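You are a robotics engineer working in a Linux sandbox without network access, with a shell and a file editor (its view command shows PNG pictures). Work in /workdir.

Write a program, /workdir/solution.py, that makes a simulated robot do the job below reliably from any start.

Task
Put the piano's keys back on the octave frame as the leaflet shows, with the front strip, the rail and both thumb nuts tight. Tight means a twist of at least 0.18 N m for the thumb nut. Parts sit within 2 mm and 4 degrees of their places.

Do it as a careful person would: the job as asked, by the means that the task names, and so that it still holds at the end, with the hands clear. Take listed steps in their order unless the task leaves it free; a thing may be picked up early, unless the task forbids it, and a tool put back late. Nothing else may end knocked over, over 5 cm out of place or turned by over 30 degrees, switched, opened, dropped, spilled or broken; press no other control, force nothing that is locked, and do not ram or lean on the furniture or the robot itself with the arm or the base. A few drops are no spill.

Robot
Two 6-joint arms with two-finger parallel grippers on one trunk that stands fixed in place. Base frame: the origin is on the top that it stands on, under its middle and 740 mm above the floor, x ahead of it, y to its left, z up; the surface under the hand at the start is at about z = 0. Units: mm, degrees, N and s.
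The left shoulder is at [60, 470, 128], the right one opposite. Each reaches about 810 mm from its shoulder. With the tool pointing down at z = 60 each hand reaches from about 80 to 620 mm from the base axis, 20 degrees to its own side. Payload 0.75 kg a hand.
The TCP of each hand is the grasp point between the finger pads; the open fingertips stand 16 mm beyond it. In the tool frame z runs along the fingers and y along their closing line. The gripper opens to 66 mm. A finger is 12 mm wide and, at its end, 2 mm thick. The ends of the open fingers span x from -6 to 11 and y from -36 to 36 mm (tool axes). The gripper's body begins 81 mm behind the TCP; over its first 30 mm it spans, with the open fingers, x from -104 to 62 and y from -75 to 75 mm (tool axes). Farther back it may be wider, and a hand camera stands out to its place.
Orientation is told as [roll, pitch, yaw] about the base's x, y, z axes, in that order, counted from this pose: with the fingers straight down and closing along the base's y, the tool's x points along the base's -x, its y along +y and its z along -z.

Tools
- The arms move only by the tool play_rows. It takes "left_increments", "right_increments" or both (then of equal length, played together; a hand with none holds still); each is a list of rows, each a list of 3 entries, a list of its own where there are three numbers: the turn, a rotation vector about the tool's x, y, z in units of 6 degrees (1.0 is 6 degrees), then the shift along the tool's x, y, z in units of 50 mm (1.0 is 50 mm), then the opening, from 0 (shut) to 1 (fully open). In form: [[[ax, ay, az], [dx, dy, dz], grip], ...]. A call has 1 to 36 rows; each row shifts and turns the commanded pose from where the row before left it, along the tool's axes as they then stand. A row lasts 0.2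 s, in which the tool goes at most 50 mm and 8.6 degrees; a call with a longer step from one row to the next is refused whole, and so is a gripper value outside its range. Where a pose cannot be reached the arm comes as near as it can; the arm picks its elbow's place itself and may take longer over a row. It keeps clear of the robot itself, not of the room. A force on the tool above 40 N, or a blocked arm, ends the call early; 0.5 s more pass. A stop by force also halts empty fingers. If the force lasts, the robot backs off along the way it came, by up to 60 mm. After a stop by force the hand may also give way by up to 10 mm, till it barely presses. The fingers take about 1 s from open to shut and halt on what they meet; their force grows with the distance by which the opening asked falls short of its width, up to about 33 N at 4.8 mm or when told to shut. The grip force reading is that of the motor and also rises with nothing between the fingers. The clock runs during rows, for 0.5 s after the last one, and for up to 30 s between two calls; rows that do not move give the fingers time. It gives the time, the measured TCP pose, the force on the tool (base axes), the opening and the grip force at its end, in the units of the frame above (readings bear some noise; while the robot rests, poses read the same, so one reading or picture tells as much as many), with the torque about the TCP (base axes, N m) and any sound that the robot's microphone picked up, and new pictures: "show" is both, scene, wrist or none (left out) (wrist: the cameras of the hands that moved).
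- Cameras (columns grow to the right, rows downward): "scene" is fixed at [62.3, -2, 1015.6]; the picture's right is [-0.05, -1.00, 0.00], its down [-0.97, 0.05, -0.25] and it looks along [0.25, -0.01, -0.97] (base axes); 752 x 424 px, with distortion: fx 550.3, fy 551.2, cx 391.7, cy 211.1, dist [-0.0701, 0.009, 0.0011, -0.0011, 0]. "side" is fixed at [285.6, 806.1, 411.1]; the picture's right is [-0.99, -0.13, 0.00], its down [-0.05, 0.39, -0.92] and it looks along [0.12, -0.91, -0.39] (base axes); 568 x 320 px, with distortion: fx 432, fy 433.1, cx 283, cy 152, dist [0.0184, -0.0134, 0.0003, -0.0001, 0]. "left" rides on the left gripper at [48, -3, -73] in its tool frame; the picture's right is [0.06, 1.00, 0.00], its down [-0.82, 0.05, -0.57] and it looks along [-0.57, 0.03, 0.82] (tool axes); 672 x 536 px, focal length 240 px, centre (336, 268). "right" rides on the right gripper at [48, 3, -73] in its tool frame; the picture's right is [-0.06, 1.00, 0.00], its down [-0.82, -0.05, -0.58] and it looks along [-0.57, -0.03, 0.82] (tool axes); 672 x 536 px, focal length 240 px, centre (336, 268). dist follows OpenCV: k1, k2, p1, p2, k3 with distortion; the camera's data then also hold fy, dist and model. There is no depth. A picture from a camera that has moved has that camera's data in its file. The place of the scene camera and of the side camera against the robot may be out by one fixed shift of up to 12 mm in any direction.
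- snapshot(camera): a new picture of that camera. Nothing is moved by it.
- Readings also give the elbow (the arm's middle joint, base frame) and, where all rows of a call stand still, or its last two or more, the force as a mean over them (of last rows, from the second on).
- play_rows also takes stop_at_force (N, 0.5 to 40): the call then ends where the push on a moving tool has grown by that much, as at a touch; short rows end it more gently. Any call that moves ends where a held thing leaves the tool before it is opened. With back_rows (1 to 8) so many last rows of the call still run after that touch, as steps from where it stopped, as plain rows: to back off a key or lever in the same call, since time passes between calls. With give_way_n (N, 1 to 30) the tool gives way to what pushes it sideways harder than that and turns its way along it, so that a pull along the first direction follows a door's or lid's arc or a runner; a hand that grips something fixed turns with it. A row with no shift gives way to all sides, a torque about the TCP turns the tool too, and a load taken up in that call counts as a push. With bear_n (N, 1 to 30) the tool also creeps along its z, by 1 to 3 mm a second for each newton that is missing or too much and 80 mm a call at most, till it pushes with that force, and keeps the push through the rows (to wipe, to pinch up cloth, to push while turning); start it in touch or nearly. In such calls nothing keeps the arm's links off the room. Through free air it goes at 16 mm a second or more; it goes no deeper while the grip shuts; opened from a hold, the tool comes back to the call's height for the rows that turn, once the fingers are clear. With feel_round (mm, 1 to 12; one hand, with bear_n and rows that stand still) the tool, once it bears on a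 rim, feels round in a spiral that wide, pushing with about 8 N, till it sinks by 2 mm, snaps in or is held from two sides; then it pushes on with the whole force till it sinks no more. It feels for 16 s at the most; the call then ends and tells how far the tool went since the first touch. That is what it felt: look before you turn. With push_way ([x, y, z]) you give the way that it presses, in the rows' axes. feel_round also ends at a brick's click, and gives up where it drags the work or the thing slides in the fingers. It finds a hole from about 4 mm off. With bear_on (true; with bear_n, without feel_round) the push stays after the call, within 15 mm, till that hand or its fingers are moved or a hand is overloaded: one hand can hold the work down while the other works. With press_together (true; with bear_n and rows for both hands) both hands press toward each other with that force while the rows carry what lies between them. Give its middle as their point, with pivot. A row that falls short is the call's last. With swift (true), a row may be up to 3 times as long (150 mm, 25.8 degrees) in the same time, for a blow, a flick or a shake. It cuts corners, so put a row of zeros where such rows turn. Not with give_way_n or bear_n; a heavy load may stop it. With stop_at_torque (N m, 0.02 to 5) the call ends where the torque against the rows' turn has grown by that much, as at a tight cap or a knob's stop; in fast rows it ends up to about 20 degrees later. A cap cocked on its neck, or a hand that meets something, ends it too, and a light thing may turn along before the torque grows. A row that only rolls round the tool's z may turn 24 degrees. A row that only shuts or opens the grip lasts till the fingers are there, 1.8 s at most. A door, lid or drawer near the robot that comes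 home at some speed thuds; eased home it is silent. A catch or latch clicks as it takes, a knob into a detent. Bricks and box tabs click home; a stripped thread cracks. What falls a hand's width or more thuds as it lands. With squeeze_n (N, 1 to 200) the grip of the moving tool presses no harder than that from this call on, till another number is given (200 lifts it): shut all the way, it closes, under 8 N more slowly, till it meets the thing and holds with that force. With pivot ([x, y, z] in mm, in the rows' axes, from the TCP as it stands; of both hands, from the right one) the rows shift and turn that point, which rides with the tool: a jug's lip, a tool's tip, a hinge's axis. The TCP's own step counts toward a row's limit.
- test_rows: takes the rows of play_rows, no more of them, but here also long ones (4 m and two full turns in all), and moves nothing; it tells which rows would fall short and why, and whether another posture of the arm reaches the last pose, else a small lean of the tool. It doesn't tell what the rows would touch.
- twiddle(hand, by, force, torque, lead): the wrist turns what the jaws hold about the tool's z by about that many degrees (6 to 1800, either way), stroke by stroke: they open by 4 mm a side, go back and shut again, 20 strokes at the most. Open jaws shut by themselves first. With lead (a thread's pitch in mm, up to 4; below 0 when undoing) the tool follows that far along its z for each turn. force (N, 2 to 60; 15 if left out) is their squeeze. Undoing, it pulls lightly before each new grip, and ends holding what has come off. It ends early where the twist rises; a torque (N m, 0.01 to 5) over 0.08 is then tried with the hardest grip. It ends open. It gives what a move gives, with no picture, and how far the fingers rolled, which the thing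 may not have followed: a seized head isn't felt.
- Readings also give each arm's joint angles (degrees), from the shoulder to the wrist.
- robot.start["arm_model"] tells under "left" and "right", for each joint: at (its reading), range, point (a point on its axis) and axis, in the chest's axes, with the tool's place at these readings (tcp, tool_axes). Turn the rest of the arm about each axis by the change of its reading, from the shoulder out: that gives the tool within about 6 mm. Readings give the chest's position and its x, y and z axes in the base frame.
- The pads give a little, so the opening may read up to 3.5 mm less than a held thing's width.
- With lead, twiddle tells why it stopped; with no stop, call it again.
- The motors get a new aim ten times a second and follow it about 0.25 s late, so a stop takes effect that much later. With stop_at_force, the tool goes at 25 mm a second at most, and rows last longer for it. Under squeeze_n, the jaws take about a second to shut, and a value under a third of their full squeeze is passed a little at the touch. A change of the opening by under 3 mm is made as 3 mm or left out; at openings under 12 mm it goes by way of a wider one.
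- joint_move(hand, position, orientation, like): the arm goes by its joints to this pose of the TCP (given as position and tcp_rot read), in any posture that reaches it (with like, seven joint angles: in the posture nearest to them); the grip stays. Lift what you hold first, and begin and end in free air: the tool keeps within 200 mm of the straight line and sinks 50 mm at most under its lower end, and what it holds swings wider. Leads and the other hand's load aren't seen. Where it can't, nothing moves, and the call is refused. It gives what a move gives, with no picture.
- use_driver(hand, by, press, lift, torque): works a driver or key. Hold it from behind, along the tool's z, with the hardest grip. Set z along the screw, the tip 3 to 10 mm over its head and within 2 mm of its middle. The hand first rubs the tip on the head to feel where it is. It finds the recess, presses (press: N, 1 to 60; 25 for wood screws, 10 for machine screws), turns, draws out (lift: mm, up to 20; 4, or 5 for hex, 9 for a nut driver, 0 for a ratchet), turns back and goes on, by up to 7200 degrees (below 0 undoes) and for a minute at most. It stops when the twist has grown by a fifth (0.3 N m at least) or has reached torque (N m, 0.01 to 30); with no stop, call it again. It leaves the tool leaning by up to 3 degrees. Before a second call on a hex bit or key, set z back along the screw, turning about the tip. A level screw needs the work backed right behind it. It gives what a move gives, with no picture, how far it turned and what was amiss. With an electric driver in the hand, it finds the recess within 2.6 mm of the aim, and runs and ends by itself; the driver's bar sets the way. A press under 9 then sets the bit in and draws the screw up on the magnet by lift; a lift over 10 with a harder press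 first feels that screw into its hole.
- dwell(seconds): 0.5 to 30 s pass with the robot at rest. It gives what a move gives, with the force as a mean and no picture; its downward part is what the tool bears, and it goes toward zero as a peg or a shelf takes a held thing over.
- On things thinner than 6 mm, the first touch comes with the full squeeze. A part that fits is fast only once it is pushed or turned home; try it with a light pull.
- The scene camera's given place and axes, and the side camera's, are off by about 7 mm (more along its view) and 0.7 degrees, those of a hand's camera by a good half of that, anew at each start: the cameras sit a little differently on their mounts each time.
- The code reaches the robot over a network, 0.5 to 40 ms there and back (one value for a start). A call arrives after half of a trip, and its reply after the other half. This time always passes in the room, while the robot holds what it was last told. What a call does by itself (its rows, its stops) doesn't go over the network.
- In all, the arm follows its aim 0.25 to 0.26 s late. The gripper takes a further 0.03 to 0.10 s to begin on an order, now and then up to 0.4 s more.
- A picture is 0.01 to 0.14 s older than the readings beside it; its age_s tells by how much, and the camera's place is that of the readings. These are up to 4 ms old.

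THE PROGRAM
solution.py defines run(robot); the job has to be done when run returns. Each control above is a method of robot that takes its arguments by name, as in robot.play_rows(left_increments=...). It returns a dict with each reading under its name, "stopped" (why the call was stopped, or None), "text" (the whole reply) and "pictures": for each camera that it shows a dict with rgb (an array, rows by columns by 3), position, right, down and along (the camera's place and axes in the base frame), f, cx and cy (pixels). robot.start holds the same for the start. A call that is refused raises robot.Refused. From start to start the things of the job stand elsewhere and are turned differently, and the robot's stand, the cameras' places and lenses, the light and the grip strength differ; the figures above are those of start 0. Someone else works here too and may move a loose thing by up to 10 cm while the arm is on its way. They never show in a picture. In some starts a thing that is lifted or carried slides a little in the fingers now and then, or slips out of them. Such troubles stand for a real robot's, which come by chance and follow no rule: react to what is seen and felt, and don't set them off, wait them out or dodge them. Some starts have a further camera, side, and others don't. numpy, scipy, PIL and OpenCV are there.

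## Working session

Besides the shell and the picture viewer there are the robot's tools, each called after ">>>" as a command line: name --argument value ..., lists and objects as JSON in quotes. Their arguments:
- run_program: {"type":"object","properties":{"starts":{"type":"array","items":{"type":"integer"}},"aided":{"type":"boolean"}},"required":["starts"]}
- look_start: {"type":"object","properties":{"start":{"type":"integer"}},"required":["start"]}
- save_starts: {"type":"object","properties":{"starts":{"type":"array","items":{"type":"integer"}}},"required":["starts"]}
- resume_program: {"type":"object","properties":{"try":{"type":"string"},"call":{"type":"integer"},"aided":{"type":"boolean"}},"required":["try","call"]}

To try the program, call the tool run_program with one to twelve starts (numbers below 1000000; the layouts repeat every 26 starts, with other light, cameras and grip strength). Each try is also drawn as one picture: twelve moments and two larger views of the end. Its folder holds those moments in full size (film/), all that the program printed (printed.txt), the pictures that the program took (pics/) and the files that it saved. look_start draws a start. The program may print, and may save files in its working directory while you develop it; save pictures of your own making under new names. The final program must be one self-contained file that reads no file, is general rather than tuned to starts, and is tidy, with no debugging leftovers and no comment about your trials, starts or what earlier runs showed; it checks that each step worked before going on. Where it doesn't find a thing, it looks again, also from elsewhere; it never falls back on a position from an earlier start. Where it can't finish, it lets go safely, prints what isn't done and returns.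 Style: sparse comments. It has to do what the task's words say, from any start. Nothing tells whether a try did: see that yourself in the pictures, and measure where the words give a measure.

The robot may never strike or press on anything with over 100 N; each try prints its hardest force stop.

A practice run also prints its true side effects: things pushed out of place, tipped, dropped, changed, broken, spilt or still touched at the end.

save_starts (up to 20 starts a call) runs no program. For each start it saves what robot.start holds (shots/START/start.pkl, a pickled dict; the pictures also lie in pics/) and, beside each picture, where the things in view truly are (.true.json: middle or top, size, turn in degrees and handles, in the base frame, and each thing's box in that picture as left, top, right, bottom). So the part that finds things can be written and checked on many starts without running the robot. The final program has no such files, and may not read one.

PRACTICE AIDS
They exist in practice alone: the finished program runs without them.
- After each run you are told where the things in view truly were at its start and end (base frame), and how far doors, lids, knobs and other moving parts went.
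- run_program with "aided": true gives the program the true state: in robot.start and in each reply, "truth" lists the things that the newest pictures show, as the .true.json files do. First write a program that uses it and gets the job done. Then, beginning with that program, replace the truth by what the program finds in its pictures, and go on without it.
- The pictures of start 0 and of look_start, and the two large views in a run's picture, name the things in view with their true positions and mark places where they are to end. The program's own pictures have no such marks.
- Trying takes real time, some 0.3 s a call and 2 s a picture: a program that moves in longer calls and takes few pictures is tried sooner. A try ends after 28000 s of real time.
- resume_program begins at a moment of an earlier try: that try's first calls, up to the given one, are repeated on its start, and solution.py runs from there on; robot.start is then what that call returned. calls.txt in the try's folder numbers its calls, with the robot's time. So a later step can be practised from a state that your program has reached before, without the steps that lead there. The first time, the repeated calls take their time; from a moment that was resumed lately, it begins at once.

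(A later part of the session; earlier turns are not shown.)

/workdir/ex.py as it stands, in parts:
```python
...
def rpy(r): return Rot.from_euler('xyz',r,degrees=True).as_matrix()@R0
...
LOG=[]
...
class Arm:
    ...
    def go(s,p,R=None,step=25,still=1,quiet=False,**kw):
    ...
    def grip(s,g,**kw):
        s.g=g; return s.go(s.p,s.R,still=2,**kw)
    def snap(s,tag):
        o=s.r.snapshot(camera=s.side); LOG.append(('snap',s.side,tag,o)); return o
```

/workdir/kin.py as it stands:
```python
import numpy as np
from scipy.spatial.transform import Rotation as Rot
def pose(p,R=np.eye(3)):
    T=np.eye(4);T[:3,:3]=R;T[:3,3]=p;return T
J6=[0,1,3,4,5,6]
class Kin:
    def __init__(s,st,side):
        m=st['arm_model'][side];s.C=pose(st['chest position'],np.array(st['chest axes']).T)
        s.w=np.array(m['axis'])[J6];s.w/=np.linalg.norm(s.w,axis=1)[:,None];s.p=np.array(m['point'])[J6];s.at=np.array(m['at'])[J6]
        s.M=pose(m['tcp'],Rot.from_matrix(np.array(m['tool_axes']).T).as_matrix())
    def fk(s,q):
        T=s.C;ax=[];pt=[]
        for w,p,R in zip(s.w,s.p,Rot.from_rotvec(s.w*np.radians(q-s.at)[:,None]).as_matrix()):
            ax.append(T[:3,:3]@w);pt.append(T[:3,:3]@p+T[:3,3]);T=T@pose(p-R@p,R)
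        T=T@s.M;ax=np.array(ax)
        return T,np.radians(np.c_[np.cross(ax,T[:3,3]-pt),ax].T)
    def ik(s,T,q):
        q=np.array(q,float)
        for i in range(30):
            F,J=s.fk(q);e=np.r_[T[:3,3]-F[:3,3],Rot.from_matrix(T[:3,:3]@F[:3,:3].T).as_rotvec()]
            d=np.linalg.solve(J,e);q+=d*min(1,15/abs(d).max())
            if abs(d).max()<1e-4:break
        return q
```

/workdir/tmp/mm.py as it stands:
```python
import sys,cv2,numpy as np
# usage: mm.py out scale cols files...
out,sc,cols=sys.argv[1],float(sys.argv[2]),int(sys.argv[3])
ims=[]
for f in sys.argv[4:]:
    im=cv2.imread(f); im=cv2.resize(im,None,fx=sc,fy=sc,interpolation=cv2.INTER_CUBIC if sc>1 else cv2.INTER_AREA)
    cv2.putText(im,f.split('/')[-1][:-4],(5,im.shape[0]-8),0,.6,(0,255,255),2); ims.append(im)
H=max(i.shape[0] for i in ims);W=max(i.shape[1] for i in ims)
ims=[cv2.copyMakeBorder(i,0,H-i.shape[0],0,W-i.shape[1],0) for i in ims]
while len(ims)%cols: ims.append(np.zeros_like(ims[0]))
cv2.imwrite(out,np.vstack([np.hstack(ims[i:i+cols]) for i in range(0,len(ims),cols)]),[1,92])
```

```bash
cd /workdir; cat > tmp/f.py <<'E'
import pickle,numpy as np
np.set_printoptions(precision=2,suppress=True,linewidth=200)
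q0,out=pickle.load(open('runs/009_start0/log.pkl','rb'))
for j in range(6):
    L=[o for o in out if o[0]==f'j{j}']
    print('j',j)
    print(' cmd',np.array([o[1][-1][j]-q0[j] for o in L]))
    print(' got',np.array([o[2][j]-q0[j] for o in L]))
for o in out:
    if o[0] in('plain','dither'): print(o[0],len(o[1]),o[2]-o[1][-1],o[5],o[7])
E
python tmp/f.py; python tmp/mm.py tmp/a.jpg 0.8 3 runs/006_start0/pics/0{56,58,61,63,68,70}_right.png
```

```text
j 0
 cmd [ 0.15  0.3   0.45  0.6   0.75  0.9   1.05  1.2   1.05  0.9   0.75  0.6   0.45  0.3   0.15  0.   -0.15 -0.3  -0.45 -0.6  -0.75 -0.9  -1.05 -1.2  -1.05 -0.9  -0.75 -0.6  -0.45 -0.3  -0.15  0.  ]
 got [ 0.05  0.11  0.21  0.32  0.4   0.7   0.81  1.01  1.04  1.05  1.04  0.91  0.78  0.68  0.44  0.39  0.27  0.16  0.03 -0.22 -0.26 -0.37 -0.6  -0.84 -0.85 -0.84 -0.84 -0.77 -0.73 -0.51 -0.32 -0.15]
j 1
 cmd [ 0.2  0.4  0.6  0.8  1.   1.2  1.4  1.6  1.4  1.2  1.   0.8  0.6  0.4  0.2  0.  -0.2 -0.4 -0.6 -0.8 -1.  -1.2 -1.4 -1.6 -1.4 -1.2 -1.  -0.8 -0.6 -0.4 -0.2  0. ]
 got [ 0.29  0.3   0.28  0.68  0.97  1.03  1.08  1.4   1.53  1.55  1.52  1.55  1.55  1.47  1.47  1.35  1.26  0.78  0.81  0.5   0.29  0.23  0.17 -0.33 -0.33 -0.39 -0.39 -0.41 -0.36 -0.38 -0.19 -0.01]
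j 2
 cmd [ 0.3  0.6  0.9  1.2  1.5  1.8  2.1  2.4  2.1  1.8  1.5  1.2  0.9  0.6  0.3  0.  -0.3 -0.6 -0.9 -1.2 -1.5 -1.8 -2.1 -2.4 -2.1 -1.8 -1.5 -1.2 -0.9 -0.6 -0.3  0. ]
 got [-0.05  0.1   0.48  0.66  1.07  1.47  1.82  2.01  1.94  1.82  1.63  1.19  1.17  0.34 -0.12 -0.1  -0.47 -0.59 -1.34 -1.37 -1.73 -2.49 -2.44 -2.66 -2.55 -2.54 -2.32 -1.91 -1.46 -0.8  -0.76 -0.52]
j 3
 cmd [ 0.15  0.3   0.45  0.6   0.75  0.9   1.05  1.2   1.05  0.9   0.75  0.6   0.45  0.3   0.15  0.   -0.15 -0.3  -0.45 -0.6  -0.75 -0.9  -1.05 -1.2  -1.05 -0.9  -0.75 -0.6  -0.45 -0.3  -0.15  0.  ]
 got [-0.55 -0.25 -0.19 -0.28  0.06  0.21  0.21  0.75  0.89  0.53  0.44  0.44  0.08  0.08 -0.29 -0.19 -0.24 -0.55 -0.55 -0.91 -0.91 -1.19 -1.19 -1.55 -1.6  -1.46 -1.38 -1.38 -0.8  -0.75 -0.75 -0.66]
j 4
 cmd [ 0.15  0.3   0.45  0.6   0.75  0.9   1.05  1.2   1.05  0.9   0.75  0.6   0.45  0.3   0.15  0.   -0.15 -0.3  -0.45 -0.6  -0.75 -0.9  -1.05 -1.2  -1.05 -0.9  -0.75 -0.6  -0.45 -0.3  -0.15  0.  ]
 got [ 0.1   0.08  0.33  0.55  0.54  0.69  0.93  1.07  1.04  1.23  1.39  0.55  0.52  0.71  0.84  0.32  0.21  0.21 -0.2  -0.3  -0.34 -0.34 -0.26 -0.89 -0.82 -0.57 -0.55 -0.07 -0.07 -0.28  0.06  0.27]
j 5
 cmd [ 0.15  0.3   0.45  0.6   0.75  0.9   1.05  1.2   1.05  0.9   0.75  0.6   0.45  0.3   0.15  0.   -0.15 -0.3  -0.45 -0.6  -0.75 -0.9  -1.05 -1.2  -1.05 -0.9  -0.75 -0.6  -0.45 -0.3  -0.15  0.  ]
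 got [ 0.24  0.24  0.24  0.36  0.32  0.51  0.62  0.97  1.04  1.02  1.02  1.02  0.85  0.61  0.62  0.29  0.19  0.08  0.08 -0.14 -0.16 -0.24 -0.64 -0.64 -0.67 -0.67 -0.66 -0.66 -0.67 -0.57 -0.57 -0.57]
plain 1 [ 0.02  0.55 -0.62 -0.34  0.38 -0.66] [1.9, 2.4, 1.4] 146.3
dither 30 [ 0.09  0.59 -0.19 -0.49  0.18  0.23] [1.0, -0.4, -0.9] 152.8
plain 1 [-0.29 -0.02  0.58 -0.33 -0.11  0.28] [-2.2, -4.0, -0.5] 153.5
dither 16 [ 0.04  0.46 -0.14 -0.42  0.08  0.02] [-1.1, -1.4, -0.7] 157.3
plain 1 [ 0.34  1.03 -0.03 -0.7   0.43  0.18] [-1.3, -2.3, -3.7] 158.0
dither 30 [ 0.11  0.64 -0.06 -0.35  0.26  0.1 ] [-0.8, -2.4, -2.6] 164.5
plain 1 [-0.06  0.09 -0.75 -0.67  0.31 -0.03] [0.6, 1.0, 2.6] 165.3
dither 16 [ 0.02  0.41 -0.12 -0.41  0.32 -0.09] [0.0, -0.7, 0.5] 169.0
plain 1 [-0.2   0.88  0.03 -0.3   0.36  0.05] [-2.3, -3.1, -3.0] 169.8
dither 30 [ 0.21  0.68 -0.31 -0.59  0.4   0.2 ] [1.3, 0.9, -0.2] 176.3
plain 1 [ 0.35  0.84 -0.6  -0.66  0.31  0.02] [2.5, 3.0, -0.5] 177.0
dither 16 [ 0.15  0.8  -0.02 -0.63  0.14 -0.09] [-1.4, -1.1, -0.9] 180.7
plain 1 [-0.02  0.69 -0.39 -0.82  0.54 -0.29] [0.0, 0.4, 0.1] 181.5
dither 30 [ 0.14  0.54 -0.39 -0.7   0.07  0.15] [0.4, -0.4, 0.7] 188.0
plain 1 [-0.25  0.17 -0.27 -0.35  0.39  0.01] [-4.4, -7.7, -2.0] 188.8
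dither 16 [ 0.03  0.68 -0.15 -0.54 -0.11 -0.08] [2.8, 4.1, 0.0] 192.5
plain 1 [-0.18  0.38 -0.13 -0.27  0.26  0.22] [0.1, -0.2, 0.2] 193.2
dither 30 [ 0.24  0.59 -0.26 -0.5   0.17  0.18] [-0.3, 1.8, -0.2] 199.8
plain 1 [ 0.36  1.   -0.19 -0.9   0.33  0.43] [0.5, 1.7, -0.6] 200.5
dither 16 [ 0.31  0.93 -0.07 -0.71  0.15  0.25] [-2.1, -4.8, -2.9] 204.2
plain 1 [-0.14  1.69 -0.74 -0.39  0.32  0.06] [3.7, 5.0, -0.8] 205.0
dither 30 [ 0.1   0.76 -0.47 -0.45  0.25 -0.19] [0.6, 1.2, 0.0] 211.5
plain 1 [ 0.05 -0.2   0.06 -0.57  0.04 -0.05] [-1.6, -2.2, 0.8] 212.2
dither 16 [ 0.15  0.39 -0.   -0.6  -0.05 -0.04] [-0.1, -0.3, -0.5] 216.0
plain 1 [ 0.31  1.33 -0.46 -0.73  0.26 -0.14] [4.8, 9.0, 2.0] 216.7
dither 30 [ 0.05  0.79  0.07 -0.57  0.03  0.18] [0.2, 1.1, -1.4] 223.2
plain 1 [ 0.37 -0.42  0.8  -0.74 -0.28  0.5 ] [-4.7, -7.0, -1.6] 224.0
dither 16 [ 0.06  0.64 -0.24 -0.46  0.21  0.05] [0.5, 1.2, 0.3] 227.7
plain 1 [ 0.45  1.32 -0.45 -0.84  0.06 -0.31] [2.9, 6.9, -0.1] 228.4
dither 30 [ 0.18  0.82 -0.23 -0.64  0.21  0.29] [1.0, 1.1, -1.1] 235.0
plain 1 [-0.08  0.36  0.2  -0.4  -0.08  0.47] [-2.0, -3.8, -1.8] 235.7
dither 16 [ 0.29  0.5  -0.28 -0.58  0.16  0.27] [-1.9, -2.5, -0.8] 239.4
```

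View /workdir/tmp/a.jpg

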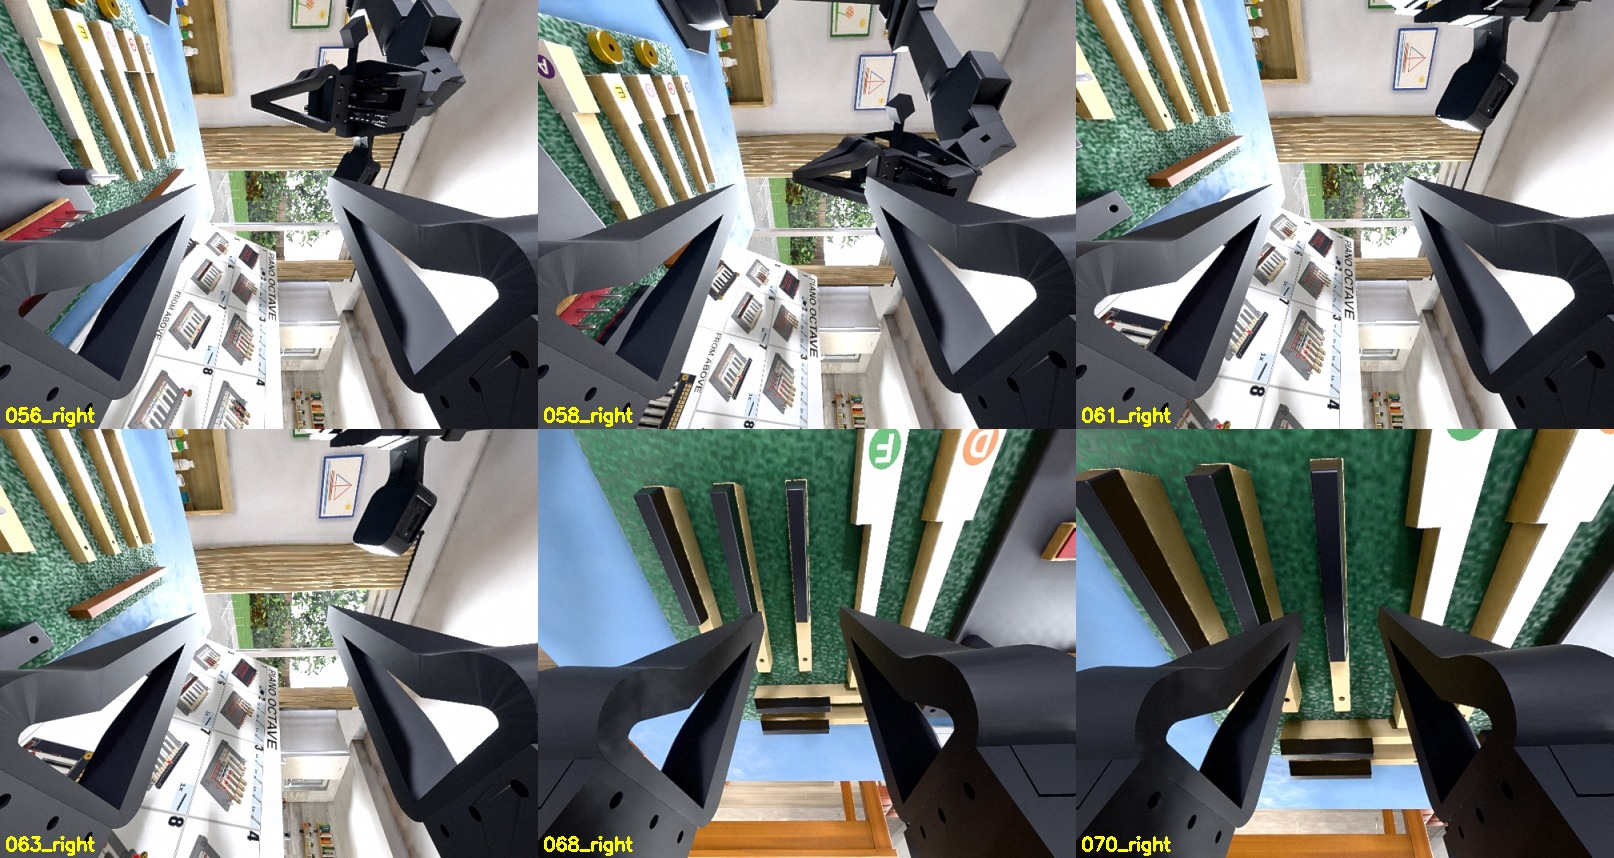

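```bash
cd /workdir; cat > tmp/f.py <<'E'
import pickle,numpy as np
np.set_printoptions(precision=2,suppress=True,linewidth=200)
q0,out=pickle.load(open('runs/009_start0/log.pkl','rb'))
for o in out[96:176]: print(o[0],o[1][-1]-q0,o[2]-q0,o[3],o[4],o[5],o[6])
E
python tmp/f.py
```

```text
j3 [0.   0.   0.   0.15 0.   0.  ] [ 0.04  0.43 -0.48 -0.55  0.19  0.22] [60.3 26.8 70.9 -0.5 82.5 60.4] [302.0, -49.6, 128.8] [1.3, 1.1, 0.0] [0.08, 0.06, -0.01]
j3 [0.  0.  0.  0.3 0.  0. ] [ 0.07  0.47 -0.52 -0.25  0.48  0.2 ] [60.3 26.8 70.9 -0.2 82.7 60.4] [300.5, -49.7, 128.7] [-0.6, -0.3, 0.9] [-0.04, -0.01, 0.0]
j3 [0.   0.   0.   0.45 0.   0.  ] [ 0.03  0.5  -0.55 -0.19  0.17  0.15] [60.3 26.8 70.9 -0.2 82.4 60.4] [301.2, -48.7, 128.6] [1.7, 2.6, 2.1] [-0.09, -0.03, 0.02]
j3 [0.  0.  0.  0.6 0.  0. ] [ 0.07  0.49 -0.52 -0.28  0.11  0.21] [60.3 26.8 70.9 -0.2 82.3 60.4] [301.2, -48.6, 128.6] [1.7, 3.8, 2.3] [-0.12, 0.02, 0.0]
j3 [0.   0.   0.   0.75 0.   0.  ] [ 0.07  0.49 -0.53  0.06  0.53  0.26] [60.3 26.8 70.9  0.1 82.8 60.4] [299.5, -49.3, 128.6] [-3.3, -6.4, -1.6] [0.08, -0.09, 0.03]
j3 [0.  0.  0.  0.9 0.  0. ] [ 0.05  0.42 -0.44  0.21  0.25  0.22] [60.3 26.8 70.9  0.3 82.6 60.4] [299.5, -48.6, 128.7] [-0.4, -1.7, 0.7] [-0.1, -0.02, -0.01]
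j3 [0.   0.   0.   1.05 0.   0.  ] [ 0.05  0.42 -0.44  0.21  0.25  0.22] [60.3 26.8 70.9  0.3 82.6 60.4] [299.5, -48.6, 128.7] [-1.8, -3.0, -0.8] [0.05, -0.05, 0.0]
j3 [0.  0.  0.  1.2 0.  0. ] [ 0.06  0.53 -0.58  0.75  0.35  0.26] [60.3 26.8 70.9  0.9 82.6 60.4] [297.9, -47.4, 128.5] [-1.0, 0.6, -0.5] [-0.02, -0.03, 0.0]
j3 [0.   0.   0.   1.05 0.   0.  ] [ 0.01  0.5  -0.51  0.89  0.29  0.2 ] [60.3 26.8 70.9  0.9 82.6 60.4] [297.8, -47.4, 128.5] [0.7, 0.9, 0.9] [-0.04, 0.01, -0.04]
j3 [0.  0.  0.  0.9 0.  0. ] [ 0.02  0.49 -0.51  0.53  0.31  0.15] [60.3 26.8 70.9  0.5 82.6 60.4] [298.8, -48.1, 128.5] [0.0, 1.0, 1.1] [-0.01, 0.1, -0.02]
j3 [0.   0.   0.   0.75 0.   0.  ] [ 0.06  0.51 -0.51  0.44  0.26  0.2 ] [60.3 26.8 70.9  0.5 82.5 60.4] [298.9, -47.9, 128.4] [0.9, 0.6, 0.7] [-0.04, 0.08, 0.08]
j3 [0.  0.  0.  0.6 0.  0. ] [ 0.06  0.51 -0.51  0.44  0.26  0.2 ] [60.3 26.8 70.9  0.5 82.5 60.4] [298.9, -47.9, 128.4] [0.5, 0.3, 0.1] [0.05, 0.02, -0.03]
j3 [0.   0.   0.   0.45 0.   0.  ] [ 0.06  0.48 -0.48  0.08  0.27  0.24] [60.3 26.8 70.9  0.2 82.5 60.4] [299.9, -48.7, 128.4] [1.0, 0.5, 0.1] [0.01, 0.07, 0.01]
j3 [0.  0.  0.  0.3 0.  0. ] [ 0.06  0.48 -0.48  0.08  0.27  0.24] [60.3 26.8 70.9  0.2 82.5 60.4] [299.9, -48.7, 128.4] [0.4, 1.0, 0.7] [0.02, 0.08, -0.03]
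j3 [0.   0.   0.   0.15 0.   0.  ] [ 0.07  0.51 -0.54 -0.29  0.33  0.21] [60.3 26.8 71.  -0.2 82.5 60.4] [300.9, -49.2, 128.5] [1.9, 1.4, 0.3] [0.0, 0.03, 0.0]
j3 [0. 0. 0. 0. 0. 0.] [ 0.03  0.48 -0.46 -0.19  0.1   0.16] [60.3 26.8 71.  -0.2 82.3 60.4] [301.1, -48.8, 128.3] [2.3, 3.6, 1.6] [-0.03, 0.07, 0.02]
j3 [ 0.    0.    0.   -0.15  0.    0.  ] [ 0.06  0.52 -0.5  -0.24  0.19  0.19] [60.3 26.8 71.  -0.2 82.3 60.4] [301.0, -48.9, 128.2] [3.2, 4.0, 1.8] [-0.02, 0.09, -0.01]
j3 [ 0.   0.   0.  -0.3  0.   0. ] [ 0.03  0.47 -0.36 -0.55  0.04  0.21] [60.3 26.8 71.1 -0.5 82.3 60.4] [302.1, -49.6, 127.9] [3.3, 4.8, 2.2] [-0.02, 0.08, -0.01]
j3 [ 0.    0.    0.   -0.45  0.    0.  ] [ 0.03  0.47 -0.35 -0.55  0.02  0.21] [60.3 26.8 71.1 -0.5 82.3 60.4] [302.1, -49.6, 127.8] [2.5, 2.7, 0.7] [-0.03, 0.06, 0.0]
j3 [ 0.   0.   0.  -0.6  0.   0. ] [ 0.05  0.43 -0.15 -0.91 -0.1   0.18] [60.3 26.8 71.2 -0.8 82.2 60.4] [302.9, -50.5, 127.2] [2.4, 4.0, 1.5] [-0.05, 0.1, 0.0]
j3 [ 0.    0.    0.   -0.75  0.    0.  ] [ 0.04  0.41 -0.12 -0.91 -0.11  0.17] [60.3 26.8 71.2 -0.8 82.2 60.4] [302.9, -50.6, 127.2] [2.1, 4.0, 0.8] [-0.04, 0.04, -0.01]
j3 [ 0.   0.   0.  -0.9  0.   0. ] [ 0.04  0.49 -0.25 -1.19  0.01  0.21] [60.3 26.8 71.2 -1.2 82.2 60.4] [303.8, -51.0, 127.2] [1.5, 4.0, 0.3] [0.06, 0.03, 0.0]
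j3 [ 0.    0.    0.   -1.05  0.    0.  ] [ 0.04  0.46 -0.2  -1.19 -0.01  0.21] [60.3 26.8 71.2 -1.2 82.2 60.4] [303.7, -51.1, 127.2] [2.6, 2.5, 1.0] [0.05, 0.04, -0.03]
j3 [ 0.   0.   0.  -1.2  0.   0. ] [ 0.07  0.43 -0.13 -1.55 -0.02  0.19] [60.3 26.8 71.2 -1.5 82.3 60.4] [304.5, -51.8, 127.1] [0.2, 0.1, -0.1] [0.05, 0.01, 0.02]
j3 [ 0.    0.    0.   -1.05  0.    0.  ] [ 0.09  0.5  -0.24 -1.6   0.1   0.22] [60.3 26.8 71.3 -1.5 82.3 60.4] [304.5, -51.8, 127.1] [0.0, 0.7, 0.2] [0.06, -0.02, -0.02]
j3 [ 0.   0.   0.  -0.9  0.   0. ] [ 0.07  0.43 -0.13 -1.46  0.03  0.28] [60.3 26.8 71.3 -1.4 82.3 60.4] [304.1, -51.8, 127.1] [-0.7, -1.1, -0.5] [0.03, -0.07, 0.02]
j3 [ 0.    0.    0.   -0.75  0.    0.  ] [ 0.05  0.47 -0.2  -1.38  0.1   0.25] [60.3 26.8 71.2 -1.4 82.3 60.4] [304.0, -51.7, 127.1] [-0.1, -0.9, -0.6] [0.01, -0.05, 0.04]
j3 [ 0.   0.   0.  -0.6  0.   0. ] [ 0.05  0.47 -0.22 -1.38  0.12  0.25] [60.3 26.8 71.2 -1.4 82.3 60.4] [304.0, -51.7, 127.2] [-1.1, -0.8, -0.2] [0.0, -0.08, 0.06]
j3 [ 0.    0.    0.   -0.45  0.    0.  ] [ 0.03  0.49 -0.23 -0.8   0.33  0.14] [60.3 26.8 71.2 -0.8 82.5 60.4] [302.1, -51.4, 127.1] [-2.1, -3.5, -0.5] [0.02, -0.03, -0.05]
j3 [ 0.   0.   0.  -0.3  0.   0. ] [ 0.01  0.42 -0.12 -0.75  0.2   0.11] [60.3 26.8 71.2 -0.8 82.5 60.4] [302.1, -51.4, 127.1] [-1.3, -2.5, -0.7] [0.04, -0.06, 0.01]
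j3 [ 0.    0.    0.   -0.15  0.    0.  ] [ 0.01  0.44 -0.17 -0.75  0.23  0.12] [60.3 26.8 71.2 -0.8 82.5 60.4] [302.1, -51.3, 127.2] [-1.3, -2.5, 0.1] [0.03, -0.04, -0.03]
j3 [0. 0. 0. 0. 0. 0.] [ 0.03  0.47 -0.22 -0.66  0.3   0.22] [60.3 26.8 71.2 -0.6 82.5 60.4] [301.7, -51.1, 127.2] [-1.1, -1.6, -1.4] [-0.03, -0.01, 0.01]
j4 [0.   0.   0.   0.   0.15 0.  ] [ 0.08  0.47 -0.24 -0.65  0.1   0.27] [60.3 26.8 71.2 -0.6 82.3 60.4] [301.7, -50.2, 127.3] [1.5, 2.8, 1.3] [-0.07, 0.0, -0.04]
j4 [0.  0.  0.  0.  0.3 0. ] [ 0.08  0.47 -0.22 -0.65  0.08  0.27] [60.3 26.8 71.2 -0.6 82.3 60.4] [301.7, -50.2, 127.2] [1.9, 3.3, 1.5] [-0.11, -0.01, 0.03]
j4 [0.   0.   0.   0.   0.45 0.  ] [ 0.09  0.51 -0.29 -0.66  0.33  0.28] [60.3 26.8 71.2 -0.6 82.5 60.4] [301.4, -50.7, 127.2] [0.6, 2.0, 0.8] [0.08, -0.04, 0.03]
j4 [0.  0.  0.  0.  0.6 0. ] [ 0.01  0.41 -0.14 -0.59  0.55  0.19] [60.3 26.8 71.2 -0.6 82.8 60.4] [301.0, -52.1, 127.3] [0.6, 1.3, -0.5] [0.06, -0.02, 0.01]
j4 [0.   0.   0.   0.   0.75 0.  ] [ 0.02  0.4  -0.12 -0.59  0.54  0.2 ] [60.3 26.8 71.2 -0.6 82.8 60.4] [300.9, -52.1, 127.3] [2.8, 3.9, 2.3] [-0.08, 0.03, 0.01]
j4 [0.  0.  0.  0.  0.9 0. ] [ 0.04  0.39 -0.04 -0.6   0.69  0.22] [60.3 26.8 71.3 -0.6 83.  60.4] [300.4, -52.8, 126.9] [3.6, 5.6, 1.2] [-0.01, -0.02, 0.03]
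j4 [0.   0.   0.   0.   1.05 0.  ] [ 0.04  0.47 -0.14 -0.61  0.93  0.22] [60.3 26.8 71.3 -0.6 83.1 60.4] [300.2, -53.2, 126.8] [1.0, 2.1, 0.4] [0.07, -0.01, 0.05]
j4 [0.  0.  0.  0.  1.2 0. ] [ 0.03  0.46 -0.13 -0.57  1.07  0.21] [60.3 26.8 71.3 -0.6 83.3 60.4] [299.9, -53.6, 126.8] [1.8, 2.3, 0.2] [0.04, 0.01, 0.02]
j4 [0.   0.   0.   0.   1.05 0.  ] [ 0.03  0.45 -0.08 -0.57  1.04  0.2 ] [60.3 26.8 71.3 -0.6 83.3 60.4] [299.9, -53.7, 126.7] [2.2, 2.3, 1.0] [-0.04, -0.01, 0.02]
j4 [0.  0.  0.  0.  0.9 0. ] [ 0.09  0.48 -0.13 -0.67  1.23  0.27] [60.3 26.8 71.3 -0.6 83.4 60.4] [299.5, -54.0, 126.7] [-1.1, -2.7, -1.4] [0.04, -0.04, 0.02]
j4 [0.   0.   0.   0.   0.75 0.  ] [ 0.08  0.5  -0.18 -0.63  1.39  0.25] [60.3 26.8 71.3 -0.6 83.6 60.4] [299.3, -54.3, 126.8] [-3.0, -6.0, -2.5] [0.05, -0.04, -0.01]
j4 [0.  0.  0.  0.  0.6 0. ] [ 0.08  0.45 -0.09 -0.63  0.55  0.26] [60.3 26.8 71.3 -0.6 82.8 60.4] [300.6, -52.1, 126.7] [2.4, 5.1, 1.5] [-0.08, 0.02, 0.04]
j4 [0.   0.   0.   0.   0.45 0.  ] [ 0.07  0.4  -0.01 -0.63  0.52  0.26] [60.3 26.8 71.3 -0.6 82.9 60.4] [300.5, -52.3, 126.7] [-0.2, 0.2, 0.0] [0.07, -0.04, 0.02]
j4 [0.  0.  0.  0.  0.3 0. ] [ 0.07  0.46 -0.13 -0.6   0.71  0.25] [60.3 26.8 71.3 -0.6 83.  60.4] [300.3, -52.4, 126.8] [-2.4, -3.4, -1.4] [0.04, -0.02, 0.02]
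j4 [0.   0.   0.   0.   0.15 0.  ] [ 0.1   0.49 -0.2  -0.65  0.84  0.28] [60.3 26.8 71.3 -0.6 83.  60.4] [300.2, -52.5, 126.9] [-4.0, -5.1, -2.6] [0.06, -0.01, 0.02]
j4 [0. 0. 0. 0. 0. 0.] [ 0.07  0.43 -0.16 -0.57  0.32  0.15] [60.3 26.8 71.3 -0.6 82.5 60.4] [301.0, -51.1, 127.2] [0.6, -0.1, -0.1] [-0.09, 0.01, 0.09]
j4 [ 0.    0.    0.    0.   -0.15  0.  ] [ 0.08  0.43 -0.18 -0.61  0.21  0.16] [60.3 26.8 71.3 -0.6 82.4 60.4] [301.3, -50.7, 127.3] [0.5, 1.4, 1.0] [-0.07, 0.01, 0.03]
j4 [ 0.   0.   0.   0.  -0.3  0. ] [ 0.08  0.43 -0.18 -0.61  0.21  0.16] [60.3 26.8 71.3 -0.6 82.4 60.4] [301.3, -50.7, 127.3] [-2.2, -4.7, -1.7] [0.07, -0.04, 0.03]
j4 [ 0.    0.    0.    0.   -0.45  0.  ] [ 0.06  0.44 -0.17 -0.28 -0.2   0.2 ] [60.3 26.8 71.3 -0.3 82.  60.4] [301.1, -49.0, 127.1] [1.0, 1.5, 0.5] [-0.05, -0.03, -0.02]
j4 [ 0.   0.   0.   0.  -0.6  0. ] [ 0.06  0.44 -0.15 -0.23 -0.3   0.19] [60.3 26.8 71.3 -0.2 82.  60.4] [301.1, -48.7, 127.1] [-2.6, -3.9, -1.1] [0.04, -0.06, 0.01]
j4 [ 0.    0.    0.    0.   -0.75  0.  ] [ 0.1   0.49 -0.25 -0.4  -0.34  0.26] [60.3 26.8 71.2 -0.4 81.9 60.4] [301.6, -48.3, 127.2] [-2.5, -3.6, -0.7] [0.0, 0.11, 0.07]
j4 [ 0.   0.   0.   0.  -0.9  0. ] [ 0.09  0.5  -0.27 -0.4  -0.34  0.25] [60.3 26.8 71.2 -0.4 81.8 60.4] [301.7, -48.3, 127.2] [-3.3, -5.9, -2.1] [0.05, 0.08, -0.01]
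j4 [ 0.    0.    0.    0.   -1.05  0.  ] [ 0.09  0.43 -0.28 -0.4  -0.26  0.24] [60.3 26.8 71.1 -0.4 82.  60.4] [301.6, -48.5, 127.8] [-3.2, -6.5, -2.6] [0.1, -0.02, 0.01]
j4 [ 0.   0.   0.   0.  -1.2  0. ] [ 0.07  0.48 -0.37 -0.37 -0.89  0.22] [60.3 26.8 71.1 -0.4 81.3 60.4] [302.9, -46.3, 127.9] [0.2, -0.4, 0.1] [-0.04, 0.04, -0.01]
j4 [ 0.    0.    0.    0.   -1.05  0.  ] [ 0.1   0.45 -0.33 -0.42 -0.82  0.26] [60.3 26.8 71.1 -0.4 81.4 60.4] [302.6, -46.6, 127.9] [-1.8, -3.2, -0.9] [0.05, -0.02, 0.0]
j4 [ 0.   0.   0.   0.  -0.9  0. ] [ 0.09  0.49 -0.39 -0.43 -0.57  0.25] [60.3 26.8 71.1 -0.4 81.7 60.4] [302.4, -47.2, 127.9] [-3.5, -4.1, -1.7] [0.05, 0.02, -0.04]
j4 [ 0.    0.    0.    0.   -0.75  0.  ] [ 0.08  0.49 -0.42 -0.43 -0.55  0.24] [60.3 26.8 71.1 -0.4 81.7 60.4] [302.5, -47.2, 128.0] [0.9, 1.6, 0.0] [-0.05, 0.06, 0.04]
j4 [ 0.   0.   0.   0.  -0.6  0. ] [ 0.06  0.46 -0.37 -0.36 -0.07  0.21] [60.3 26.8 71.1 -0.4 82.1 60.4] [301.5, -48.8, 128.0] [-2.7, -4.2, -2.5] [0.04, -0.03, 0.02]
j4 [ 0.    0.    0.    0.   -0.45  0.  ] [ 0.06  0.46 -0.37 -0.36 -0.07  0.21] [60.3 26.8 71.  -0.4 82.1 60.4] [301.5, -48.8, 128.0] [-2.2, -5.0, -1.5] [0.06, -0.01, -0.01]
j4 [ 0.   0.   0.   0.  -0.3  0. ] [ 0.04  0.46 -0.38 -0.35 -0.28  0.19] [60.3 26.8 71.  -0.4 82.  60.4] [302.0, -48.2, 128.1] [1.5, 1.9, 0.1] [0.02, -0.02, -0.01]
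j4 [ 0.    0.    0.    0.   -0.15  0.  ] [ 0.09  0.49 -0.44 -0.41  0.06  0.25] [60.3 26.8 71.  -0.4 82.2 60.4] [301.4, -48.9, 128.1] [0.6, 1.0, 0.0] [0.09, -0.06, -0.02]
j4 [0. 0. 0. 0. 0. 0.] [ 0.08  0.48 -0.41 -0.42  0.27  0.24] [60.3 26.8 71.  -0.4 82.5 60.4] [301.1, -49.7, 128.1] [0.6, -0.1, -0.6] [0.08, 0.0, -0.02]
j5 [0.   0.   0.   0.   0.   0.15] [ 0.08  0.45 -0.37 -0.42  0.25  0.24] [60.3 26.8 71.  -0.4 82.5 60.4] [301.0, -49.8, 128.1] [-2.0, -0.7, -0.9] [0.05, -0.05, 0.0]
j5 [0.  0.  0.  0.  0.  0.3] [ 0.08  0.45 -0.37 -0.42  0.25  0.24] [60.3 26.8 71.  -0.4 82.5 60.4] [301.0, -49.8, 128.1] [-0.4, -1.4, -0.1] [0.07, -0.02, 0.02]
j5 [0.   0.   0.   0.   0.   0.45] [ 0.08  0.48 -0.41 -0.42  0.27  0.24] [60.3 26.8 71.  -0.4 82.5 60.4] [301.1, -49.7, 128.1] [1.2, 0.8, 0.3] [-0.09, 0.04, -0.03]
j5 [0.  0.  0.  0.  0.  0.6] [ 0.12  0.44 -0.32 -0.32  0.04  0.36] [60.3 26.8 71.  -0.3 82.3 60.5] [300.7, -49.0, 127.9] [1.4, 3.0, 1.7] [-0.07, -0.01, 0.08]
j5 [0.   0.   0.   0.   0.   0.75] [ 0.08  0.48 -0.36 -0.24  0.09  0.32] [60.3 26.8 71.1 -0.2 82.3 60.5] [300.7, -49.0, 127.8] [1.4, 2.4, 2.0] [-0.08, 0.0, 0.09]
j5 [0.  0.  0.  0.  0.  0.9] [ 0.08  0.44 -0.32 -0.25  0.32  0.51] [60.3 26.8 71.1 -0.2 82.5 60.8] [300.3, -49.9, 128.0] [-1.7, -2.3, -0.6] [0.06, -0.04, 0.04]
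j5 [0.   0.   0.   0.   0.   1.05] [ 0.09  0.42 -0.31 -0.25  0.32  0.62] [60.3 26.8 71.1 -0.2 82.6 60.8] [300.2, -49.9, 128.0] [-0.6, -2.3, -1.4] [0.09, -0.03, 0.1]
j5 [0.  0.  0.  0.  0.  1.2] [ 0.09  0.48 -0.38 -0.56  0.28  0.97] [60.3 26.8 71.  -0.5 82.5 61.2] [301.3, -50.0, 127.9] [1.0, 1.2, 0.0] [-0.08, 0.02, 0.06]
j5 [0.   0.   0.   0.   0.   1.05] [ 0.09  0.52 -0.44 -0.37  0.17  1.04] [60.3 26.8 71.1 -0.3 82.4 61.2] [301.1, -49.2, 127.9] [-0.4, 3.3, 1.6] [-0.08, -0.03, 0.08]
j5 [0.  0.  0.  0.  0.  0.9] [ 0.07  0.5  -0.41 -0.38  0.39  1.02] [60.3 26.8 71.1 -0.3 82.6 61.2] [300.8, -50.0, 127.9] [-1.9, -3.0, -1.5] [0.07, 0.0, 0.0]
j5 [0.   0.   0.   0.   0.   0.75] [ 0.07  0.5  -0.41 -0.38  0.39  1.02] [60.3 26.8 71.1 -0.3 82.6 61.2] [300.8, -50.0, 127.9] [-1.6, -1.2, 0.0] [0.07, -0.04, 0.01]
j5 [0.  0.  0.  0.  0.  0.6] [ 0.07  0.5  -0.43 -0.38  0.41  1.02] [60.3 26.8 71.  -0.3 82.6 61.2] [300.8, -50.0, 128.0] [-1.6, -2.3, -0.9] [0.05, 0.02, 0.0]
j5 [0.   0.   0.   0.   0.   0.45] [ 0.09  0.51 -0.3  -0.46 -0.01  0.85] [60.3 26.8 71.2 -0.4 82.1 61. ] [301.4, -49.3, 127.2] [1.7, 2.9, 0.8] [0.08, -0.01, -0.07]
j5 [0.  0.  0.  0.  0.  0.3] [ 0.05  0.46 -0.18 -0.43  0.27  0.61] [60.3 26.9 71.2 -0.4 82.6 60.9] [300.8, -50.7, 127.0] [-2.6, -3.2, -1.1] [0.02, -0.02, -0.02]
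j5 [0.   0.   0.   0.   0.   0.15] [ 0.06  0.48 -0.22 -0.43  0.3   0.62] [60.3 26.9 71.2 -0.4 82.6 60.9] [300.8, -50.6, 127.1] [-1.4, -2.0, -0.5] [0.02, -0.07, -0.04]
j5 [0. 0. 0. 0. 0. 0.] [ 0.05  0.47 -0.21 -0.3   0.26  0.29] [60.3 26.9 71.2 -0.3 82.5 60.5] [300.5, -50.3, 127.1] [1.1, 1.9, 1.2] [-0.08, -0.01, -0.05]
```

```bash
cd /workdir; cat > solution.py <<'E'
import sys; sys.path.insert(0,'/workdir')
from ex import *
from kin import *
np.set_printoptions(precision=2,suppress=True,linewidth=200)
def run(robot):
    A=Arm(robot,'right');K=Kin(robot.start,'right');D=rpy([0,0,0]);S='right';out=[]
    robot.play_rows(left_increments=[[[0,0,0],[0,.6,0],1]]*6)
    def q(o): return K.ik(pose(o[S+'_position'],rpy(o[S+'_tcp_rot'])),np.array(o[S+'_joint angles'])[J6])
    def rec(tag,o,c): 
        out.append((tag,c,q(o),np.array(o[S+'_joint angles'])[J6],o[S+'_position'],o[S+'_force'],o[S+'_torque'],o['t']));print(tag,o['t'],c-q0,q(o)-c,o[S+'_position'],o[S+'_tcp_rot'],o[S+'_torque'])
    def path(qs,tag,**kw):
        rows=[]
        for x in qs:
            T=K.fk(x)[0];rows.append([list(Rot.from_matrix(A.R.T@T[:3,:3]).as_rotvec(degrees=True)/6),list(A.R.T@(T[:3,3]-A.p)/50),1]);A.p=T[:3,3];A.R=T[:3,:3]
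        o=robot.play_rows(right_increments=rows,**kw);rec(tag,o,qs[-1]);return o
    o=A.go([300,-50,130],D);q0=K.ik(pose(A.p,A.R),q(o));print(q0,q(o))
    for k in range(10): rec('dwell',robot.dwell(seconds=.5),q0)
    for k in range(12): rec('still',robot.play_rows(right_increments=[[[0,0,0],[0,0,0],1]]),q0)
    for k in range(8): rec('still5',robot.play_rows(right_increments=[[[0,0,0],[0,0,0],1]]*5),q0)
    for k in range(8): rec('other',robot.play_rows(left_increments=[[[0,0,0],[0,0.1*(-1)**k,0],1]]),q0)
    for k in range(12): path([q0+.001*(k+1)],'tiny')
    for k in range(8): rec('dwell',robot.dwell(seconds=.5),q0)
    for k in range(24): path([K.ik(pose([300,-50,130-1.5*k],D),q0)],'down')
    for rep in range(8):
        path([K.ik(pose([300,-50,z],D),q0) for z in np.linspace(100,140,4)],'up')
        path([K.ik(pose([300,-50,z],D),q0) for z in np.linspace(140,115,6)],'dn1')
        path([K.ik(pose([300,-50,z],D),q0) for z in np.linspace(115,107,5)],'dn2')
    pickle.dump((q0,out),open('log.pkl','wb'))
    L=Arm(robot,'left');L.p=L.p+[0,180,0]
    A.go([200,-60,125],D)
    for yaw in(90,-90):
      for x in(130,110,100,90,80,70):
        R=rpy([0,0,yaw]);rv=Rot.from_matrix(A.R.T@R).as_rotvec(degrees=True)
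        rows=[[list(rv/6),[0,0,0],.5],[[0,0,0],list(R.T@([x,0,125]-A.p)/50),.5],[[0,0,0],[0,0,2],.5]]
        print(yaw,x,robot.test_rows(right_increments=rows)['text'])
    for g in(1,.8,.6,.45,.3,.18,0):
        if g==1: A.go([110,-250,60],D)
        A.grip(g);A.snap(g)
    pickle.dump(LOG,open('log2.pkl','wb'))
E
```

```text
(no output)
```

>>> run_program --starts '[3]' --aided true

```text
start 3: the program ran to its end; ended at 125 s after 136 calls; force stops 0; side effects: none; picture: runs/010_start3/film.png
truly, at the start (base frame, mm): octave frame middle [311.0, 25.0, 48.0], turned -91.0 degrees; red-dot key middle [334.0, 339.0, 22.0], turned -91.0 degrees; black piano key middle [326.0, -233.0, 28.0], turned -91.0 degrees; orange-dot key middle [326.0, -135.0, 22.0], turned -91.0 degrees; black piano key middle [325.0, -275.0, 28.0], turned -91.0 degrees; yellow-dot key middle [332.0, 239.0, 22.0], turned -91.0 degrees; green-dot key middle [325.0, -185.0, 22.0], turned -91.0 degrees; black piano key middle [324.0, -317.0, 28.0], turned -91.0 degrees; blue-dot key middle [335.0, 389.0, 22.0], turned -91.0 degrees; black piano key middle [445.0, -221.0, 28.0], turned -1.0 degrees; purple-dot key middle [332.0, 189.0, 22.0], turned -91.0 degrees; black piano key middle [487.0, -222.0, 28.0], turned -1.0 degrees; pink-dot key middle [333.0, 289.0, 22.0], turned -91.0 degrees; front strip middle [483.0, 287.0, 25.0], turned -91.0 degrees; key rail middle [479.0, 22.0, 19.0], turned -91.0 degrees; thumb nut middle [198.0, 339.0, 21.0], turned -131.0 degrees
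truly, at the end (base frame, mm): octave frame middle [311.0, 25.0, 48.0], turned -91.0 degrees; red-dot key middle [334.0, 339.0, 22.0], turned -91.0 degrees; black piano key middle [326.0, -233.0, 28.0], turned -91.0 degrees; orange-dot key middle [326.0, -135.0, 22.0], turned -91.0 degrees; black piano key middle [325.0, -275.0, 28.0], turned -91.0 degrees; yellow-dot key middle [332.0, 239.0, 22.0], turned -91.0 degrees; green-dot key middle [325.0, -185.0, 22.0], turned -91.0 degrees; black piano key middle [324.0, -317.0, 28.0], turned -91.0 degrees; blue-dot key middle [335.0, 389.0, 22.0], turned -91.0 degrees; black piano key middle [445.0, -221.0, 28.0], turned -1.0 degrees; purple-dot key middle [332.0, 189.0, 22.0], turned -91.0 degrees; black piano key middle [487.0, -222.0, 28.0], turned -1.0 degrees; pink-dot key middle [333.0, 289.0, 22.0], turned -91.0 degrees; front strip middle [483.0, 287.0, 25.0], turned -91.0 degrees; key rail middle [479.0, 22.0, 19.0], turned -91.0 degrees; thumb nut middle [198.0, 339.0, 21.0], turned -131.0 degrees
cmd [200. -60. 125.] [0. 0. 0.] got [201.8, -57.3, 118.3] [-0.7, -0.1, 0.1] F [3.4, 7.6, 0.1] 66.0 None 113.3 [] []
90 130 every row is in reach
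90 110 every row is in reach
90 100 every row is in reach
90 90 right hand would fall short: row 3 (row 3: the arm would meet the robot's body; short by 14.0 mm and 0.0 degrees; no clear posture reaches the last pose from here; it does with the tool turned by [-21.0, 21.0, 0.0] degrees about the base axes)
90 80 right hand would fall short: row 3 (row 3: the arm would meet the robot's body; short by 37.0 mm and 0.0 degrees; no clear posture reaches the last pose from here)
90 70 right hand would fall short: row 3 (row 3: the arm would meet the robot's body; short by 65.0 mm and 0.0 degrees; no clear posture reaches the last pose from here)
-90 130 every row is in reach
-90 110 every row is in reach
-90 100 every row is in reach
-90 90 right hand would fall short: row 2, 3 (row 2: joint 6 at its end (1 is at the shoulder); short by 8.0 mm and 0.0 degrees; no clear posture reaches the last pose from here; it does with the tool turned by [0.0, 30.0, 1.0] degrees about the base axes)
-90 80 right hand would fall short: row 2, 3 (row 2: joint 6 at its end (1 is at the shoulder); short by 18.0 mm and 0.0 degrees; no clear posture reaches the last pose from here)
-90 70 right hand would fall short: row 2, 3 (row 2: joint 6 at its end (1 is at the shoulder); short by 26.0 mm and 1.0 degrees; no clear posture reaches the last pose from here)
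right cmd [ 110. -250.   60.] [0. 0. 0.] got [114.5, -247.9, 58.9] [0.2, -0.6, 0.0] F [1.9, 3.8, -0.1] 66.0 None 116.0 [] []
right cmd [ 110. -250.   60.] [0. 0. 0.] got [114.4, -248.0, 58.8] [0.1, -0.6, 0.0] F [1.5, 3.5, -0.9] 66.0 None 117.1 [] []
right cmd [ 110. -250.   60.] [0. 0. 0.] got [114.0, -248.2, 58.5] [0.4, -0.5, -0.1] F [2.6, 4.1, -0.4] 53.1 None 118.5 [] []
right cmd [ 110. -250.   60.] [0. 0. 0.] got [113.9, -248.9, 58.7] [0.2, -0.5, 0.0] F [1.2, 1.6, -0.8] 39.9 None 120.0 [] []
right cmd [ 110. -250.   60.] [0. 0. 0.] got [113.7, -249.4, 58.7] [0.0, -0.5, -0.1] F [1.4, 0.4, -0.3] 30.0 None 121.4 [] []
right cmd [ 110. -250.   60.] [0. 0. 0.] got [113.8, -248.0, 59.2] [0.5, -0.8, -0.1] F [1.2, 4.6, -0.3] 20.1 None 122.7 [] []
right cmd [ 110. -250.   60.] [0. 0. 0.] got [113.9, -248.2, 59.2] [0.5, -0.8, 0.0] F [1.3, 1.0, 0.0] 12.0 None 124.1 [] []
right cmd [ 110. -250.   60.] [0. 0. 0.] got [113.6, -248.2, 59.1] [0.4, -0.9, 0.0] F [1.7, 2.3, 0.0] 0.0 None 125.4 [] []
```

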